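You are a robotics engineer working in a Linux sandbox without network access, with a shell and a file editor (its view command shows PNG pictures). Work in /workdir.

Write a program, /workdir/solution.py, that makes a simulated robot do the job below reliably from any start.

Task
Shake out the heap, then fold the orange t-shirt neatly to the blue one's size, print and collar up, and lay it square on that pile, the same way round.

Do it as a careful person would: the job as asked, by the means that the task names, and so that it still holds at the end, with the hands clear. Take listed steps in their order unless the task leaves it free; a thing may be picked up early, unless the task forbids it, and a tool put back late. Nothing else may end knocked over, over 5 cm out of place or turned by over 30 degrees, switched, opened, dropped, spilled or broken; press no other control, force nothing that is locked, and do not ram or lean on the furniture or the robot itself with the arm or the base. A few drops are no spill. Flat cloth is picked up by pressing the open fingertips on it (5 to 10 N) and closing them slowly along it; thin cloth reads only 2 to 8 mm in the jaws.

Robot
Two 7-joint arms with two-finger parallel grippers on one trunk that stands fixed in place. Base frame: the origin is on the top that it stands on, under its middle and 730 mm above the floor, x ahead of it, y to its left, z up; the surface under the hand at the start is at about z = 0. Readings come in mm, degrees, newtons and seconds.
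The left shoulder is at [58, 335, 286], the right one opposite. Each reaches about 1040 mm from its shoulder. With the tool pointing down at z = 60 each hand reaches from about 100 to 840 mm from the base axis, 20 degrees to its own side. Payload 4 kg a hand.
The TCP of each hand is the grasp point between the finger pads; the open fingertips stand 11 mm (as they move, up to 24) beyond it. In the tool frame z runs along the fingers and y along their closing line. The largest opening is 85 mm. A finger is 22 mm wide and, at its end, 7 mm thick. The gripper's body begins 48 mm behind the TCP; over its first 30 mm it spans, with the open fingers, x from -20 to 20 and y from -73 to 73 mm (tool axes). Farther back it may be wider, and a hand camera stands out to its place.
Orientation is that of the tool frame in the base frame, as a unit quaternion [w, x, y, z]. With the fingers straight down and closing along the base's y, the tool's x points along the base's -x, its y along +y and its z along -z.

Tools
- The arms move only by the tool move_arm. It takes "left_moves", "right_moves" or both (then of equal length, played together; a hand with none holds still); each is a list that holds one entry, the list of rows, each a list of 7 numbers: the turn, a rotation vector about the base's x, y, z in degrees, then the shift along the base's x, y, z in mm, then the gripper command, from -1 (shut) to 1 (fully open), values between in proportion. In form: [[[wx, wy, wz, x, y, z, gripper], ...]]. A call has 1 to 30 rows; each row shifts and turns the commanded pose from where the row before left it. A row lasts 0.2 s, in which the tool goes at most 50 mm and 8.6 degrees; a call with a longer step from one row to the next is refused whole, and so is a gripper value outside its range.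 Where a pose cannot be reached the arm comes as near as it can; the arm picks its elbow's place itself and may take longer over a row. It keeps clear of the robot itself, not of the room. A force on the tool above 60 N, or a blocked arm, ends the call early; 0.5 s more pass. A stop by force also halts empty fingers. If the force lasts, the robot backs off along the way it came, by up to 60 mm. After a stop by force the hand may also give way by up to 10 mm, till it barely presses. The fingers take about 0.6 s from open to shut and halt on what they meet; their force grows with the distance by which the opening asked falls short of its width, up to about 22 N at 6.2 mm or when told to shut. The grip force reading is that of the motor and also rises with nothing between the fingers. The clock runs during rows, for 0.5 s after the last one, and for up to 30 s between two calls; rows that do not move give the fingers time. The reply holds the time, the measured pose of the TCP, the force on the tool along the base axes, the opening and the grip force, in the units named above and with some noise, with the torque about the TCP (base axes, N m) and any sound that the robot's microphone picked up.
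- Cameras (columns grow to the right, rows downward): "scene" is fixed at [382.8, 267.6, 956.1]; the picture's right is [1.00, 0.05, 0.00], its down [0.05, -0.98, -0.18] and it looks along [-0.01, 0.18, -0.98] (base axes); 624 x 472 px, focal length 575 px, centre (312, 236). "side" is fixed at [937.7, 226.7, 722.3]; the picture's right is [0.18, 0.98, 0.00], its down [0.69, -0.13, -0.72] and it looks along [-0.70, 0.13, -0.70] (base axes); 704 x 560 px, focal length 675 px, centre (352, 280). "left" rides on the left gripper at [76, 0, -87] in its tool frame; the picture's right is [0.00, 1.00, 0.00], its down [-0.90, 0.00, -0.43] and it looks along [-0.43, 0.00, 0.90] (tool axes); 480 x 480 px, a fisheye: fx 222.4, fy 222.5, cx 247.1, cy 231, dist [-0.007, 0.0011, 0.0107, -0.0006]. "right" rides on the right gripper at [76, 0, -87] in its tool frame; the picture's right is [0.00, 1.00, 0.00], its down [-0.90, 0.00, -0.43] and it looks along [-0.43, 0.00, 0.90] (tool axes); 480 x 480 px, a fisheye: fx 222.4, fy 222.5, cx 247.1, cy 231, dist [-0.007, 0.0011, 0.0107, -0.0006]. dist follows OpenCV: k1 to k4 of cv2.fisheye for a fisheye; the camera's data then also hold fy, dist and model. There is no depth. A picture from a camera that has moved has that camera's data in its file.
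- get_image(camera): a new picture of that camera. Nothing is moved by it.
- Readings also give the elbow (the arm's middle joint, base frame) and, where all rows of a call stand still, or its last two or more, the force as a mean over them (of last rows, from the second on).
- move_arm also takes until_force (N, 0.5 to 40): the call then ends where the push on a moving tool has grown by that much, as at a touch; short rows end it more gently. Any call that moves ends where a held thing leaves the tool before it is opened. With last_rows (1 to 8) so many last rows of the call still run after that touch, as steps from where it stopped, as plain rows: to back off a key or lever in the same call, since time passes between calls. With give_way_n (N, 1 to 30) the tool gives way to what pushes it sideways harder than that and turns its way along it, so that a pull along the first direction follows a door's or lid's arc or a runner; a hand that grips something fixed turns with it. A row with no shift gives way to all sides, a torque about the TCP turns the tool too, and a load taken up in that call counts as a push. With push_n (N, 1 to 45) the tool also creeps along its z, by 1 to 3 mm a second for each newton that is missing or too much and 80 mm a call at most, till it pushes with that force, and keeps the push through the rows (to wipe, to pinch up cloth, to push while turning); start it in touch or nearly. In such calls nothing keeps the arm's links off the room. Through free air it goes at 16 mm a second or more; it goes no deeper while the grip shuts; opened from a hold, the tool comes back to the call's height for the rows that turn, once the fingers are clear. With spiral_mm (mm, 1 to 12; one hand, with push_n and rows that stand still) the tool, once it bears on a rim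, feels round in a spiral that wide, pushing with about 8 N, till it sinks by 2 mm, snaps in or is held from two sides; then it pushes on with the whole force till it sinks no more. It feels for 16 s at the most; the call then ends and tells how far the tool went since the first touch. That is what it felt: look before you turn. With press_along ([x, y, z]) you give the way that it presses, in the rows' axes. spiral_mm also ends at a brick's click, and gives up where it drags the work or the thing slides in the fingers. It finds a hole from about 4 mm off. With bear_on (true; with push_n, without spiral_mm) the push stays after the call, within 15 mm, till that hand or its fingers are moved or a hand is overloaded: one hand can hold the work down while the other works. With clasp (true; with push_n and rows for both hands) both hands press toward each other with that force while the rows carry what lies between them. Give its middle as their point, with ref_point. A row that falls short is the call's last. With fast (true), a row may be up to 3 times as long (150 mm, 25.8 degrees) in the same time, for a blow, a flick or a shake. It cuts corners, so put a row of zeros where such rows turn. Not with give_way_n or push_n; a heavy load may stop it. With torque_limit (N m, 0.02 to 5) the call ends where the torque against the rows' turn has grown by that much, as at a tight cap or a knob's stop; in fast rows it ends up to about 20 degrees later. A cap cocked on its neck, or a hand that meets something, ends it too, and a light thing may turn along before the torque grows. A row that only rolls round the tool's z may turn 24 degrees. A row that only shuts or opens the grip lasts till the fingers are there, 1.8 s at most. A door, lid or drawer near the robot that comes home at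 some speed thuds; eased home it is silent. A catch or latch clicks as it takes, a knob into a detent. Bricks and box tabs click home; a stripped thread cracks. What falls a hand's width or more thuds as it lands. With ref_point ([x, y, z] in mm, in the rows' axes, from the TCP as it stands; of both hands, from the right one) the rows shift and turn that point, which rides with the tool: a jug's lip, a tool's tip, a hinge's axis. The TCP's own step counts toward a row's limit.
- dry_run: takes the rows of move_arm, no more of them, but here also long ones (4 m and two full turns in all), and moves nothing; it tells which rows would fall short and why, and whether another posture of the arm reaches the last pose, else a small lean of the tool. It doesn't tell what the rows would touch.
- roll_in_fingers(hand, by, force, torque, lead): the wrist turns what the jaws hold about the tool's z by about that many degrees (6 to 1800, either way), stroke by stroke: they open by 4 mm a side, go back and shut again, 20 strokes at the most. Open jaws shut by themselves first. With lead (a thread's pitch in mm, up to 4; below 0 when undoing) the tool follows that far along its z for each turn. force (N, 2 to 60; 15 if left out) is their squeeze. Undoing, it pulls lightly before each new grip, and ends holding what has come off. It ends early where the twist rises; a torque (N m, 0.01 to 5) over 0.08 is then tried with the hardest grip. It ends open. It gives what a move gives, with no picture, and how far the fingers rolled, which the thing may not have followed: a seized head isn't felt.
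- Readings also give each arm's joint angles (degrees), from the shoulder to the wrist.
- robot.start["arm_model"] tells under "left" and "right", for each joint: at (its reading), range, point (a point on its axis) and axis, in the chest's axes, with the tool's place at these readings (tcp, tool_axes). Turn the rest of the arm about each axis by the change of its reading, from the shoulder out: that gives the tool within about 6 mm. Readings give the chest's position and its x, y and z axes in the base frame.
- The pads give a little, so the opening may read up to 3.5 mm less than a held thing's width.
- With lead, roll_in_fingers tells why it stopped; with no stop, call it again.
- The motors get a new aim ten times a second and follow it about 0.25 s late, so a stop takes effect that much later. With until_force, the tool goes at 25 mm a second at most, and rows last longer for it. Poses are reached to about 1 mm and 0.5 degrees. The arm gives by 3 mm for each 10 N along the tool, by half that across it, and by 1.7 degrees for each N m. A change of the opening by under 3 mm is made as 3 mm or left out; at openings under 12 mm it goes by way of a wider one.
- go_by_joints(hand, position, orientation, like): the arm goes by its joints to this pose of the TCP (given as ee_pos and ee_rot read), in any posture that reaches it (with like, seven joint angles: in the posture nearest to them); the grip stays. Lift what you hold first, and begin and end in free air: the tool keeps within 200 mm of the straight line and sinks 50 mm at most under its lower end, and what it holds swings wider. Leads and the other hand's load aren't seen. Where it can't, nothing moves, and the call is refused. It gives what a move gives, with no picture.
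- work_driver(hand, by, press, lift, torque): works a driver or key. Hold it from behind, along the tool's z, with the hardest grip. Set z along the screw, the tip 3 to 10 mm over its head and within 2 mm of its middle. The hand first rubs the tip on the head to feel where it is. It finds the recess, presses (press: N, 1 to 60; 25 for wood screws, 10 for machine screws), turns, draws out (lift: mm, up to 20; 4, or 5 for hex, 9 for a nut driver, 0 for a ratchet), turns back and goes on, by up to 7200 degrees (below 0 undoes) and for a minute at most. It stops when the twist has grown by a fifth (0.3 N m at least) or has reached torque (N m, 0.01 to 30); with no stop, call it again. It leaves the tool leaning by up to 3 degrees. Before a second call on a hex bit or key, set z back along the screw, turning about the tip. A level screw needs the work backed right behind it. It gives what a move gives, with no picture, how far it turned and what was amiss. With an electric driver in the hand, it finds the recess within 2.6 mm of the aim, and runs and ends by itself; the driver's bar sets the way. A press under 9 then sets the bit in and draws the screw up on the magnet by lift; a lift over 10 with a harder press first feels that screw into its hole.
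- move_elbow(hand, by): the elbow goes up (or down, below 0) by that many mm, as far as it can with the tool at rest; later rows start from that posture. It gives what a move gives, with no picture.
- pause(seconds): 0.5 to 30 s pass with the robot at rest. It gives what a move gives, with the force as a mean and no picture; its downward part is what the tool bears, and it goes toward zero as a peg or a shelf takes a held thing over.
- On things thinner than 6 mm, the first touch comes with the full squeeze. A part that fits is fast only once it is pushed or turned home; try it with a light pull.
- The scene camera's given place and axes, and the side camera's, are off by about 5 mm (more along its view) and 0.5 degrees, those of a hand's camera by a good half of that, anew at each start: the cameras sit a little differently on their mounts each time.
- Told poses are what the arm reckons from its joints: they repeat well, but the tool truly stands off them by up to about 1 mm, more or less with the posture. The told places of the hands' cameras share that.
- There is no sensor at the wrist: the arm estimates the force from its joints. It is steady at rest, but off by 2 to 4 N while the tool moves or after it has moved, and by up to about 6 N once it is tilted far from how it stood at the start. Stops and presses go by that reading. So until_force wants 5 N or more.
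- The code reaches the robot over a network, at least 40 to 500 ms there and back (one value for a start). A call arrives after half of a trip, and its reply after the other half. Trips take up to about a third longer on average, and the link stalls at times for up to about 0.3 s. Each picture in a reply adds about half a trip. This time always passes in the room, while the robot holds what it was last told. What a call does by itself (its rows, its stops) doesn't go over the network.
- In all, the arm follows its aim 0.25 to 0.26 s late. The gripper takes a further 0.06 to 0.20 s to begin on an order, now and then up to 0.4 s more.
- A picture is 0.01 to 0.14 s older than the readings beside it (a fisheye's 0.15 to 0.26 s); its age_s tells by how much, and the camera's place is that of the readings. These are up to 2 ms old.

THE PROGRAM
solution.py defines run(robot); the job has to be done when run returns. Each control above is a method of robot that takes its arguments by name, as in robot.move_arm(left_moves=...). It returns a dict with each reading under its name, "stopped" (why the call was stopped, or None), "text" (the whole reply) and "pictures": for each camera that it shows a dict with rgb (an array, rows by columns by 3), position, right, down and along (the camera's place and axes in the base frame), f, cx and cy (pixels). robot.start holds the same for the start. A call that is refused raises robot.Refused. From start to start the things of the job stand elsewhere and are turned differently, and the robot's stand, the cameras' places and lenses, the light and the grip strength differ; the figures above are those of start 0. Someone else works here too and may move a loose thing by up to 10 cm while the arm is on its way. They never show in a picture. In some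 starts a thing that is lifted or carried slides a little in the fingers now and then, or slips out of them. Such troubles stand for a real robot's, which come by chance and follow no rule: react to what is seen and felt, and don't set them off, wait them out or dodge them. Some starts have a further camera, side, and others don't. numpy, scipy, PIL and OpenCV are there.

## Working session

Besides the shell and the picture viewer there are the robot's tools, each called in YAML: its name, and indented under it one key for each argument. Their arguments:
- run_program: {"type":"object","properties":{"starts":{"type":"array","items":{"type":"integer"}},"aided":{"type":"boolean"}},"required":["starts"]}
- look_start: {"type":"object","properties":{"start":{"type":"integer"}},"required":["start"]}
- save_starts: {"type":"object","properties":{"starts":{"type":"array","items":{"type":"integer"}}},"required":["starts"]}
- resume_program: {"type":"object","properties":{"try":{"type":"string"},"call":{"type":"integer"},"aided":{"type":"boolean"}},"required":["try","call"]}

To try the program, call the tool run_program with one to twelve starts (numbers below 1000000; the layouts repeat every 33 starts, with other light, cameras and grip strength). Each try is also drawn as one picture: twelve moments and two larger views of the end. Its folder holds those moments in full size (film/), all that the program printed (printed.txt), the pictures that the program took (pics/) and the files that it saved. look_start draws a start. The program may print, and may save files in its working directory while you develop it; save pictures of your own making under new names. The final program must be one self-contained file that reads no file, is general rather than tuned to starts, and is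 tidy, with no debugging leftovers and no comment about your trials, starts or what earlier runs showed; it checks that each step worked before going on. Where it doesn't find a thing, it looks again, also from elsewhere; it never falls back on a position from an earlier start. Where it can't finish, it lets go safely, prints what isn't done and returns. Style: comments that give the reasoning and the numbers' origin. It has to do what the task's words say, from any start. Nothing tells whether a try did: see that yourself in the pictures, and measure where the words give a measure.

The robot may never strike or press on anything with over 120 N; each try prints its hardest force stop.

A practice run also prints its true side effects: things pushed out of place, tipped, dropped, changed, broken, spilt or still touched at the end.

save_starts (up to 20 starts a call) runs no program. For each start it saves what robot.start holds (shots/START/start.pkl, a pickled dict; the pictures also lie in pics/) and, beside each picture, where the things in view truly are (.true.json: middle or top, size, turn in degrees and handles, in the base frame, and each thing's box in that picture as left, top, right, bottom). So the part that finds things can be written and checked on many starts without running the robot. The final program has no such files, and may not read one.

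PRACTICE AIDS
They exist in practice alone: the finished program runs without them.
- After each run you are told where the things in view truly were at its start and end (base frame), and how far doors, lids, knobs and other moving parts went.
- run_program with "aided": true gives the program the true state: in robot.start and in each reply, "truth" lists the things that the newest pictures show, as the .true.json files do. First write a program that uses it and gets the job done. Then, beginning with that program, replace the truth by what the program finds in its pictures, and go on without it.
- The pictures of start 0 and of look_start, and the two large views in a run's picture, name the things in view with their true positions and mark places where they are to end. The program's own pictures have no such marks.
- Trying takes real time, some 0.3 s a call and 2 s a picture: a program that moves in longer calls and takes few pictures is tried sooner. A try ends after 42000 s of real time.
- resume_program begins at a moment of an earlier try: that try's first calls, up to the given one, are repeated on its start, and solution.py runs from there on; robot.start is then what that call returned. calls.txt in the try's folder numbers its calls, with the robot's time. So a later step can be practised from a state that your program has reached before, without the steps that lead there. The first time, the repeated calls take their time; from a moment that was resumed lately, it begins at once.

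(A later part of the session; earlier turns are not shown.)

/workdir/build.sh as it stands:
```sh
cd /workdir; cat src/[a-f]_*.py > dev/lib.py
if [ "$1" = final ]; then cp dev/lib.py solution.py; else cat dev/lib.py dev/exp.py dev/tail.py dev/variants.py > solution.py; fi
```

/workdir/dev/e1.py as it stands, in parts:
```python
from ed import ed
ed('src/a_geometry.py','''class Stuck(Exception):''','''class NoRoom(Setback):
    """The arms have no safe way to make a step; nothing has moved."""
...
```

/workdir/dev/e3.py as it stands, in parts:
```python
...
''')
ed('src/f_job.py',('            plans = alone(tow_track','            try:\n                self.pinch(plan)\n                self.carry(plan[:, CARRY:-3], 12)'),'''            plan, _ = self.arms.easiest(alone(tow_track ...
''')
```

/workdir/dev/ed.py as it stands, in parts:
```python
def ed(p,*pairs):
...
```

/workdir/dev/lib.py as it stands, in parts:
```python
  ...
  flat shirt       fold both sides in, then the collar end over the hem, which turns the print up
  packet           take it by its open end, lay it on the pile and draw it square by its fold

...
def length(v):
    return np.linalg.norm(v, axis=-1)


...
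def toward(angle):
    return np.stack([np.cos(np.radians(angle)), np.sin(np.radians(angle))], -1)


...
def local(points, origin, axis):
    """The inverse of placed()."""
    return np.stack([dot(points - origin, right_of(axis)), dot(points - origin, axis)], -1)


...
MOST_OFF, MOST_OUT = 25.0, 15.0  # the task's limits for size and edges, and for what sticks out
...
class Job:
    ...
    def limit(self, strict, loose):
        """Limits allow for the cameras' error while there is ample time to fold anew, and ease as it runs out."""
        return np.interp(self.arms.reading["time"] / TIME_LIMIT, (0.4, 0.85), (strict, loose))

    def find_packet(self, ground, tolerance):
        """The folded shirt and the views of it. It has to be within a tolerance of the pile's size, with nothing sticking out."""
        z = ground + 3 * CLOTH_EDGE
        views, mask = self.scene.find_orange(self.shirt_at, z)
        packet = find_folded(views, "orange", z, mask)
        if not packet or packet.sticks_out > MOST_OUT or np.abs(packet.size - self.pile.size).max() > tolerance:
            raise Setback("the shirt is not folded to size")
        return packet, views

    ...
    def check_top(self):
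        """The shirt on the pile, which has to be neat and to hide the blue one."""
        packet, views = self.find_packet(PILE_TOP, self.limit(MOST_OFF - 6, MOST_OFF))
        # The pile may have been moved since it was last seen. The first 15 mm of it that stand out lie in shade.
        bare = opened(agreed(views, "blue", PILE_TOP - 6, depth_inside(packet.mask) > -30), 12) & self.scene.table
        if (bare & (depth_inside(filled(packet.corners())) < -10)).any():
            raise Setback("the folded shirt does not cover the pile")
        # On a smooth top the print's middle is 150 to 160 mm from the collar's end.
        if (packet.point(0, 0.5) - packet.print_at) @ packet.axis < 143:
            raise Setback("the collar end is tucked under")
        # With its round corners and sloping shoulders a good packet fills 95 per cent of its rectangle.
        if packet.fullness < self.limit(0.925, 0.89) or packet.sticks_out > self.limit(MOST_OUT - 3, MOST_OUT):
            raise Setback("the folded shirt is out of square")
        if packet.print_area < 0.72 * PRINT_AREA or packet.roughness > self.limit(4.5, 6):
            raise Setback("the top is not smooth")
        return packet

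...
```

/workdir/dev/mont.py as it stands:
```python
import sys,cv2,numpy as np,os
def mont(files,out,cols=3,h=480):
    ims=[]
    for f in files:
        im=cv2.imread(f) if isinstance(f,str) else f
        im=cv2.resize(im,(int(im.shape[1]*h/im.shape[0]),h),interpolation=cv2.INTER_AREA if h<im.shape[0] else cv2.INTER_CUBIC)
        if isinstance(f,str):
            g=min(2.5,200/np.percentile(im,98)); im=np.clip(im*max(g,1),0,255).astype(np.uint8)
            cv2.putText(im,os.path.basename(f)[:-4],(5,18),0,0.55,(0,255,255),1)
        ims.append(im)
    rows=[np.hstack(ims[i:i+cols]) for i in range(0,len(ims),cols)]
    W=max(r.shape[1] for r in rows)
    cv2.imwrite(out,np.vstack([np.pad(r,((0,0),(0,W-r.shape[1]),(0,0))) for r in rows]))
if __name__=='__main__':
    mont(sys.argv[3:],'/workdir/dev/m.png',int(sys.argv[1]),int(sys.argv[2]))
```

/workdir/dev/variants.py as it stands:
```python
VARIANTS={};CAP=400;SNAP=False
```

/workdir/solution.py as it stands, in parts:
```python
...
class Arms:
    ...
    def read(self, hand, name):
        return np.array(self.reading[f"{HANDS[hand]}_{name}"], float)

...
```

```bash
cd /workdir/dev; cat > /tmp/e.py <<'EOF'
from ed import ed
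ed('src/f_job.py',
'''fills 95 per cent of its rectangle.
''','''fills 95 per cent of its rectangle.
        # That rectangle is fitted to the outline, bulges and all, so only half of a bulge shows as sticking out.
''','self.limit(MOST_OUT - 3, MOST_OUT)','self.limit(MOST_OUT / 2 + 1, MOST_OUT)',
'''"""The folded shirt and the views of it. It has to be within a tolerance of the pile's size, with nothing sticking out."""''',
'''"""The folded shirt, within a tolerance of the pile's size and with nothing sticking out, and the views of it."""''')
ed('src/a_geometry.py',
'lay it on the pile and draw it square by its fold','lay it on the pile, draw it square by its fold, smooth it')
EOF
PYTHONPATH=. python3 /tmp/e.py; cd ..; sh build.sh; sh dev/mk.sh "[28,29,30,31,32,0,1,2,3,4,5,6]"; awk 'length>128' dev/lib.py | wc -l; python3 -m pyflakes dev/lib.py 2>&1 | head
```

```text
1 0 (45, 465, 760) t208 cpu76 lay_b:6/24 fold_:4/9 make_:0/5 stack-:NO72 slide:0/13 stack[0,0]:2/2 OK [0. 0.]
1 1 (45, 365, 858) t201 cpu53 lay_b:2/25 fold_:11/16 stack-:NO399 slide:1/48 stack[3,0]:5/8 OK [0. 0.]
1 2 (45, 465, 862) t210 cpu69 lay_b:6/17 fold_:2/7 make_:0/4 stack-:NO76 slide:0/13 stack[1,0]:4/4 OK [0. 0.]
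1 3 (45, 515, 864) t196 cpu53 lay_b:1/9 fold[7]:9/9 stack-:NO74 slide:0/14 stack[0,4]:2/2 OK [0. 0.]
1 4 (45, 365, 803) t217 cpu85 lay_b:1/46 make_:0/2 make_:0/6 stack-:NO269 slide:0/11 stack[1,2]:5/5 OK [0. 0.]
1 5 (0, 415, 812) t202 cpu70 lay_b:1/12 make_:0/1 fold[11]:10/10 stack-:NO74 slide:0/13 stack[0,2]:5/5 OK [0. 0.]
1 6 (-45, 365, 875) t196 cpu51 lay_b:1/20 fold_:2/7 stack-:NO358 slide:1/19 stack[0,0]:4/4 OK [0. 0.]
1 28 (45, 365, 753) t209 cpu65 lay_b:5/47 make_:0/1 fold[9]:8/8 stack-:NO315 slide:0/58 stack[5,5]:9/15 OK [0. 0.]
1 29 (45, 515, 712) t200 cpu54 lay_b:5/13 stack-:NO74 slide:0/14 stack[0,0]:5/5 OK [0. 0.]
1 30 (45, 465, 709) t208 cpu72 lay_b:5/20 fold_:5/10 make_:0/4 stack-:NO75 slide:0/13 stack[0,0]:3/3 OK [0. 0.]
1 31 (45, 515, 813) t197 cpu54 lay_b:3/10 fold[7]:9/9 stack-:NO74 slide:0/15 stack[0,0]:3/3 OK [0. 0.]
1 32 (0, 415, 708) t205 cpu77 lay_b:7/23 fold_:3/8 make_:0/6 stack-:NO81 slide:0/11 stack[0,4]:4/4 OK [0. 0.]
6
python3.13: No module named pyflakes
```

```bash
cd /workdir; sh build.sh final; awk 'length>128{print FILENAME": "FNR": "length}' solution.py; python3 - <<'EOF'
import ast,re
s=open('solution.py').read();t=ast.parse(s)
defs=set()
for n in ast.walk(t):
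    if isinstance(n,(ast.FunctionDef,ast.ClassDef)): defs.add(n.name)
    if isinstance(n,ast.Name) and isinstance(n.ctx,ast.Store): defs.add(n.id)
    if isinstance(n,ast.Attribute) and isinstance(n.ctx,ast.Store): defs.add(n.attr)
print([d for d in defs if len(re.findall(r'\b'+d+r'\b',s))<2])
EOF
grep -n -i -E "trial|start [0-9]|earlier|debug|truth|open\(" solution.py; rm -rf dev/src_026; cp -r src dev/src_026; cp solution.py dev/solution_026.py; free -m
```

```text
solution.py: 671: 130
solution.py: 1030: 129
solution.py: 1179: 130
solution.py: 1626: 129
solution.py: 1686: 130
solution.py: 1859: 129
[]
               total        used        free      shared  buff/cache   available
Mem:            3984         355        3276          13         591        3629
Swap:              0           0           0
```

run_program:
  starts: [424,425,426,427,428,429,430,431,432,433,434,435]
  aided: false

```text
start 424: the program ran to its end; ended at 1509 s after 509 calls; force stops 0; side effects: none; picture: runs/026_start424/film.png
truly, at the start (base frame, mm): orange t-shirt middle [463.0, 362.0, 32.0], its own corners (two of the hem, then the upper outer ends) [[497.0, 414.0, 1.0], [464.0, 371.0, 2.0], [361.0, 397.0, 1.0], [552.0, 361.0, 1.0]], the middle of its top edge [398.0, 298.0, 4.0], 20% lying open; linen napkin middle [544.0, -236.0, 131.0], its own corners [[548.0, -5.0, 132.0], [331.0, -216.0, 134.0], [535.0, -446.0, 131.0], [754.0, -234.0, 131.0]], 100% lying open; folded blue t-shirt middle [164.0, 519.0, 31.0], turned 106.0 degrees; folded green t-shirt middle [168.0, 525.0, 10.0], turned 103.0 degrees
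truly, at the end (base frame, mm): orange t-shirt middle [159.0, 525.0, 53.0], its own corners (two of the hem, then the upper outer ends) [[91.0, 456.0, 51.0], [82.0, 553.0, 52.0], [100.0, 588.0, 51.0], [153.0, 483.0, 50.0]], the middle of its top edge [49.0, 496.0, 43.0], 30% lying open; folded blue t-shirt middle [142.0, 515.0, 31.0], turned 106.0 degrees; folded green t-shirt middle [145.0, 521.0, 10.0], turned 103.0 degrees
truly, parts that move: iron heat dial turns from 0 (shut) to 270 (open) degrees: 0 at the start, 0 to 0 on the way, 0 at the end
Starting over: the top is not smooth.
Starting over: the collar end is tucked under.

start 425: the program ran to its end; ended at 373 s after 140 calls; force stops 0; side effects: none; picture: runs/026_start425/film.png
truly, at the start (base frame, mm): orange t-shirt middle [477.0, 298.0, 32.0], its own corners (two of the hem, then the upper outer ends) [[506.0, 352.0, 1.0], [476.0, 307.0, 2.0], [373.0, 325.0, 1.0], [565.0, 303.0, 1.0]], the middle of its top edge [416.0, 229.0, 4.0], 20% lying open; folded blue t-shirt middle [290.0, 406.0, 31.0], turned 154.0 degrees; folded green t-shirt middle [285.0, 408.0, 10.0], turned 151.0 degrees
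truly, at the end (base frame, mm): orange t-shirt middle [288.0, 406.0, 54.0], its own corners (two of the hem, then the upper outer ends) [[278.0, 325.0, 51.0], [220.0, 362.0, 52.0], [222.0, 369.0, 52.0], [341.0, 372.0, 51.0]], the middle of its top edge [261.0, 291.0, 43.0], 28% lying open; folded blue t-shirt middle [289.0, 401.0, 31.0], turned 154.0 degrees; folded green t-shirt middle [283.0, 403.0, 10.0], turned 151.0 degrees

start 426: the program ran to its end; ended at 775 s after 241 calls; force stops 0; side effects: none; picture: runs/026_start426/film.png
truly, at the start (base frame, mm): orange t-shirt middle [479.0, 281.0, 32.0], its own corners (two of the hem, then the upper outer ends) [[526.0, 321.0, 1.0], [482.0, 290.0, 2.0], [392.0, 345.0, 1.0], [563.0, 254.0, 1.0]], the middle of its top edge [397.0, 240.0, 4.0], 19% lying open; folded blue t-shirt middle [208.0, 465.0, 31.0], turned 140.0 degrees; folded green t-shirt middle [203.0, 467.0, 10.0], turned 138.0 degrees
truly, at the end (base frame, mm): orange t-shirt middle [210.0, 470.0, 55.0], its own corners (two of the hem, then the upper outer ends) [[179.0, 398.0, 47.0], [141.0, 439.0, 49.0], [139.0, 498.0, 52.0], [251.0, 422.0, 53.0]], the middle of its top edge [124.0, 374.0, 41.0], 28% lying open; folded blue t-shirt middle [206.0, 462.0, 31.0], turned 140.0 degrees; folded green t-shirt middle [201.0, 464.0, 10.0], turned 138.0 degrees
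truly, parts that move: iron heat dial turns from 0 (shut) to 270 (open) degrees: 0 at the start, 0 to 0 on the way, 0 at the end

start 427: the program ran to its end; ended at 512 s after 166 calls; force stops 0; side effects: none; picture: runs/026_start427/film.png
truly, at the start (base frame, mm): orange t-shirt middle [609.0, 302.0, 32.0], its own corners (two of the hem, then the upper outer ends) [[651.0, 347.0, 1.0], [611.0, 311.0, 2.0], [515.0, 354.0, 1.0], [696.0, 285.0, 1.0]], the middle of its top edge [533.0, 250.0, 4.0], 20% lying open; folded blue t-shirt middle [270.0, 473.0, 31.0], turned 140.0 degrees; folded green t-shirt middle [265.0, 475.0, 10.0], turned 138.0 degrees
truly, at the end (base frame, mm): orange t-shirt middle [271.0, 479.0, 55.0], its own corners (two of the hem, then the upper outer ends) [[238.0, 401.0, 54.0], [233.0, 450.0, 51.0], [190.0, 535.0, 34.0], [247.0, 455.0, 55.0]], the middle of its top edge [195.0, 390.0, 43.0], 29% lying open; folded blue t-shirt middle [269.0, 470.0, 31.0], turned 140.0 degrees; folded green t-shirt middle [264.0, 472.0, 10.0], turned 138.0 degrees

start 428: the program ran to its end; ended at 395 s after 147 calls; force stops 0; side effects: none; picture: runs/026_start428/film.png
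truly, at the start (base frame, mm): orange t-shirt middle [512.0, -15.0, 32.0], its own corners (two of the hem, then the upper outer ends) [[571.0, -33.0, 1.0], [521.0, -13.0, 2.0], [518.0, 93.0, 1.0], [535.0, -101.0, 1.0]], the middle of its top edge [433.0, 31.0, 4.0], 20% lying open; folded blue t-shirt middle [429.0, 191.0, 31.0], turned 116.0 degrees; folded green t-shirt middle [427.0, 201.0, 10.0], turned 114.0 degrees; iron heat dial middle [615.0, -600.0, 209.0], turned to 0.0 degrees (shut 0.0, open 270.0); iron middle [630.0, -600.0, 206.0], turned -180.0 degrees
truly, at the end (base frame, mm): orange t-shirt middle [426.0, 188.0, 54.0], its own corners (two of the hem, then the upper outer ends) [[382.0, 113.0, 55.0], [354.0, 187.0, 55.0], [380.0, 242.0, 57.0], [390.0, 169.0, 55.0]], the middle of its top edge [322.0, 131.0, 43.0], 29% lying open; folded blue t-shirt middle [421.0, 186.0, 31.0], turned 116.0 degrees; folded green t-shirt middle [419.0, 197.0, 10.0], turned 113.0 degrees
truly, parts that move: iron heat dial turns from 0 (shut) to 270 (open) degrees: 0 at the start, 0 to 0 on the way, 0 at the end

start 429: the program ran to its end; ended at 391 s after 139 calls; force stops 0; side effects: none; picture: runs/026_start429/film.png
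truly, at the start (base frame, mm): orange t-shirt middle [509.0, 285.0, 32.0], its own corners (two of the hem, then the upper outer ends) [[557.0, 323.0, 1.0], [512.0, 294.0, 2.0], [423.0, 350.0, 1.0], [593.0, 256.0, 1.0]], the middle of its top edge [426.0, 245.0, 4.0], 20% lying open; folded blue t-shirt middle [277.0, 468.0, 31.0], turned 133.0 degrees; folded green t-shirt middle [271.0, 477.0, 10.0], turned 130.0 degrees; linen napkin middle [615.0, -307.0, 131.0], its own corners [[619.0, -75.0, 132.0], [401.0, -287.0, 134.0], [606.0, -516.0, 131.0], [825.0, -304.0, 131.0]], 100% lying open
truly, at the end (base frame, mm): orange t-shirt middle [277.0, 461.0, 53.0], its own corners (two of the hem, then the upper outer ends) [[227.0, 381.0, 52.0], [182.0, 425.0, 52.0], [279.0, 430.0, 60.0], [242.0, 412.0, 58.0]], the middle of its top edge [191.0, 400.0, 46.0], 27% lying open; folded blue t-shirt middle [271.0, 462.0, 31.0], turned 132.0 degrees; folded green t-shirt middle [265.0, 471.0, 10.0], turned 130.0 degrees

start 430: the program ran to its end; ended at 390 s after 151 calls; force stops 0; side effects: none; picture: runs/026_start430/film.png
truly, at the start (base frame, mm): orange t-shirt middle [483.0, 505.0, 32.0], its own corners (two of the hem, then the upper outer ends) [[516.0, 557.0, 1.0], [483.0, 514.0, 2.0], [381.0, 539.0, 1.0], [572.0, 504.0, 1.0]], the middle of its top edge [418.0, 440.0, 4.0], 20% lying open; folded blue t-shirt middle [283.0, 642.0, 31.0], turned 136.0 degrees; linen napkin middle [615.0, -165.0, 131.0], its own corners [[619.0, 66.0, 132.0], [401.0, -146.0, 134.0], [606.0, -375.0, 131.0], [825.0, -163.0, 131.0]], 100% lying open; folded green t-shirt middle [277.0, 648.0, 10.0], turned 133.0 degrees
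truly, at the end (base frame, mm): orange t-shirt middle [289.0, 644.0, 56.0], its own corners (two of the hem, then the upper outer ends) [[240.0, 577.0, 53.0], [236.0, 610.0, 52.0], [259.0, 660.0, 51.0], [249.0, 605.0, 47.0]], the middle of its top edge [207.0, 564.0, 43.0], 27% lying open; folded blue t-shirt middle [282.0, 641.0, 31.0], turned 136.0 degrees; folded green t-shirt middle [277.0, 648.0, 10.0], turned 133.0 degrees
truly, parts that move: iron heat dial turns from 0 (shut) to 270 (open) degrees: 0 at the start, 0 to 0 on the way, 0 at the end

start 431: the program ran to its end; ended at 458 s after 161 calls; force stops 0; side effects: none; picture: runs/026_start431/film.png
truly, at the start (base frame, mm): orange t-shirt middle [578.0, 386.0, 32.0], its own corners (two of the hem, then the upper outer ends) [[605.0, 441.0, 1.0], [577.0, 395.0, 2.0], [472.0, 408.0, 1.0], [666.0, 395.0, 1.0]], the middle of its top edge [520.0, 314.0, 4.0], 20% lying open; folded blue t-shirt middle [297.0, 524.0, 31.0], turned 154.0 degrees; folded green t-shirt middle [292.0, 526.0, 10.0], turned 151.0 degrees; linen napkin middle [686.0, -236.0, 131.0], its own corners [[690.0, -5.0, 132.0], [472.0, -216.0, 134.0], [677.0, -446.0, 131.0], [896.0, -234.0, 131.0]], 100% lying open
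truly, at the end (base frame, mm): orange t-shirt middle [302.0, 521.0, 54.0], its own corners (two of the hem, then the upper outer ends) [[291.0, 450.0, 58.0], [222.0, 484.0, 50.0], [276.0, 488.0, 53.0], [311.0, 484.0, 59.0]], the middle of its top edge [252.0, 409.0, 42.0], 31% lying open; folded blue t-shirt middle [295.0, 518.0, 31.0], turned 154.0 degrees; folded green t-shirt middle [290.0, 520.0, 10.0], turned 151.0 degrees

start 432: the program ran to its end; ended at 701 s after 232 calls; force stops 0; side effects: none; picture: runs/026_start432/film.png
truly, at the start (base frame, mm): orange t-shirt middle [590.0, 329.0, 32.0], its own corners (two of the hem, then the upper outer ends) [[629.0, 378.0, 1.0], [591.0, 338.0, 2.0], [492.0, 374.0, 1.0], [678.0, 320.0, 1.0]], the middle of its top edge [519.0, 272.0, 4.0], 20% lying open; folded blue t-shirt middle [356.0, 478.0, 31.0], turned 109.0 degrees; folded green t-shirt middle [359.0, 484.0, 10.0], turned 106.0 degrees
truly, at the end (base frame, mm): orange t-shirt middle [361.0, 482.0, 54.0], its own corners (two of the hem, then the upper outer ends) [[292.0, 423.0, 47.0], [292.0, 508.0, 46.0], [340.0, 555.0, 51.0], [302.0, 473.0, 47.0]], the middle of its top edge [250.0, 455.0, 44.0], 29% lying open; folded blue t-shirt middle [354.0, 477.0, 31.0], turned 109.0 degrees; folded green t-shirt middle [358.0, 483.0, 10.0], turned 106.0 degrees
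Starting over: the folded shirt has a pleat.

start 433: the program ran to its end; ended at 554 s after 205 calls; force stops 0; side effects: none; picture: runs/026_start433/film.png
truly, at the start (base frame, mm): orange t-shirt middle [459.0, 465.0, 32.0], its own corners (two of the hem, then the upper outer ends) [[513.0, 496.0, 1.0], [463.0, 473.0, 2.0], [385.0, 543.0, 1.0], [537.0, 424.0, 1.0]], the middle of its top edge [371.0, 438.0, 4.0], 20% lying open; folded blue t-shirt middle [258.0, 571.0, 31.0], turned 142.0 degrees; folded green t-shirt middle [254.0, 573.0, 10.0], turned 140.0 degrees; linen napkin middle [579.0, -201.0, 131.0], its own corners [[584.0, 31.0, 132.0], [366.0, -181.0, 134.0], [571.0, -410.0, 131.0], [790.0, -198.0, 131.0]], 100% lying open
truly, at the end (base frame, mm): orange t-shirt middle [261.0, 572.0, 55.0], its own corners (two of the hem, then the upper outer ends) [[257.0, 486.0, 57.0], [192.0, 535.0, 49.0], [269.0, 517.0, 64.0], [289.0, 547.0, 50.0]], the middle of its top edge [188.0, 474.0, 42.0], 29% lying open; folded blue t-shirt middle [256.0, 569.0, 31.0], turned 142.0 degrees; folded green t-shirt middle [252.0, 570.0, 10.0], turned 140.0 degrees
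truly, parts that move: iron heat dial turns from 0 (shut) to 270 (open) degrees: 0 at the start, 0 to 0 on the way, 0 at the end
Starting over: the fingers hold no cloth.

start 434: the program ran to its end; ended at 430 s after 162 calls; force stops 0; side effects: none; picture: runs/026_start434/film.png
truly, at the start (base frame, mm): orange t-shirt middle [585.0, -95.0, 32.0], its own corners (two of the hem, then the upper outer ends) [[647.0, -89.0, 1.0], [592.0, -90.0, 2.0], [550.0, 6.0, 1.0], [639.0, -165.0, 1.0]], the middle of its top edge [494.0, -83.0, 4.0], 19% lying open; folded blue t-shirt middle [508.0, 177.0, 31.0], turned 76.0 degrees; folded green t-shirt middle [512.0, 187.0, 10.0], turned 74.0 degrees; linen napkin middle [268.0, -602.0, 131.0], its own corners [[435.0, -441.0, 132.0], [131.0, -437.0, 134.0], [114.0, -744.0, 131.0], [419.0, -748.0, 131.0]], 100% lying open; iron middle [730.0, -600.0, 206.0], turned -180.0 degrees
truly, at the end (base frame, mm): orange t-shirt middle [512.0, 170.0, 54.0], its own corners (two of the hem, then the upper outer ends) [[435.0, 166.0, 47.0], [443.0, 207.0, 52.0], [539.0, 229.0, 58.0], [460.0, 190.0, 51.0]], the middle of its top edge [393.0, 201.0, 44.0], 30% lying open; folded blue t-shirt middle [507.0, 178.0, 31.0], turned 76.0 degrees; folded green t-shirt middle [511.0, 187.0, 10.0], turned 74.0 degrees
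truly, parts that move: iron heat dial turns from 0 (shut) to 270 (open) degrees: 0 at the start, 0 to 0 on the way, 0 at the end

start 435: the program ran to its end; ended at 406 s after 143 calls; force stops 0; side effects: none; picture: runs/026_start435/film.png
truly, at the start (base frame, mm): orange t-shirt middle [435.0, -525.0, 32.0], its own corners (two of the hem, then the upper outer ends) [[474.0, -574.0, 1.0], [444.0, -528.0, 2.0], [501.0, -440.0, 1.0], [406.0, -609.0, 1.0]], the middle of its top edge [396.0, -443.0, 4.0], 19% lying open; folded blue t-shirt middle [628.0, -257.0, 31.0], turned 38.0 degrees
truly, at the end (base frame, mm): orange t-shirt middle [629.0, -255.0, 56.0], its own corners (two of the hem, then the upper outer ends) [[584.0, -198.0, 48.0], [591.0, -189.0, 53.0], [653.0, -176.0, 50.0], [625.0, -245.0, 54.0]], the middle of its top edge [547.0, -179.0, 43.0], 27% lying open; folded blue t-shirt middle [623.0, -249.0, 31.0], turned 38.0 degrees; folded green t-shirt middle [635.0, -241.0, 10.0], turned 35.0 degrees
truly, parts that move: iron heat dial turns from 0 (shut) to 270 (open) degrees: 0 at the start, 0 to 0 on the way, 0 at the end
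```

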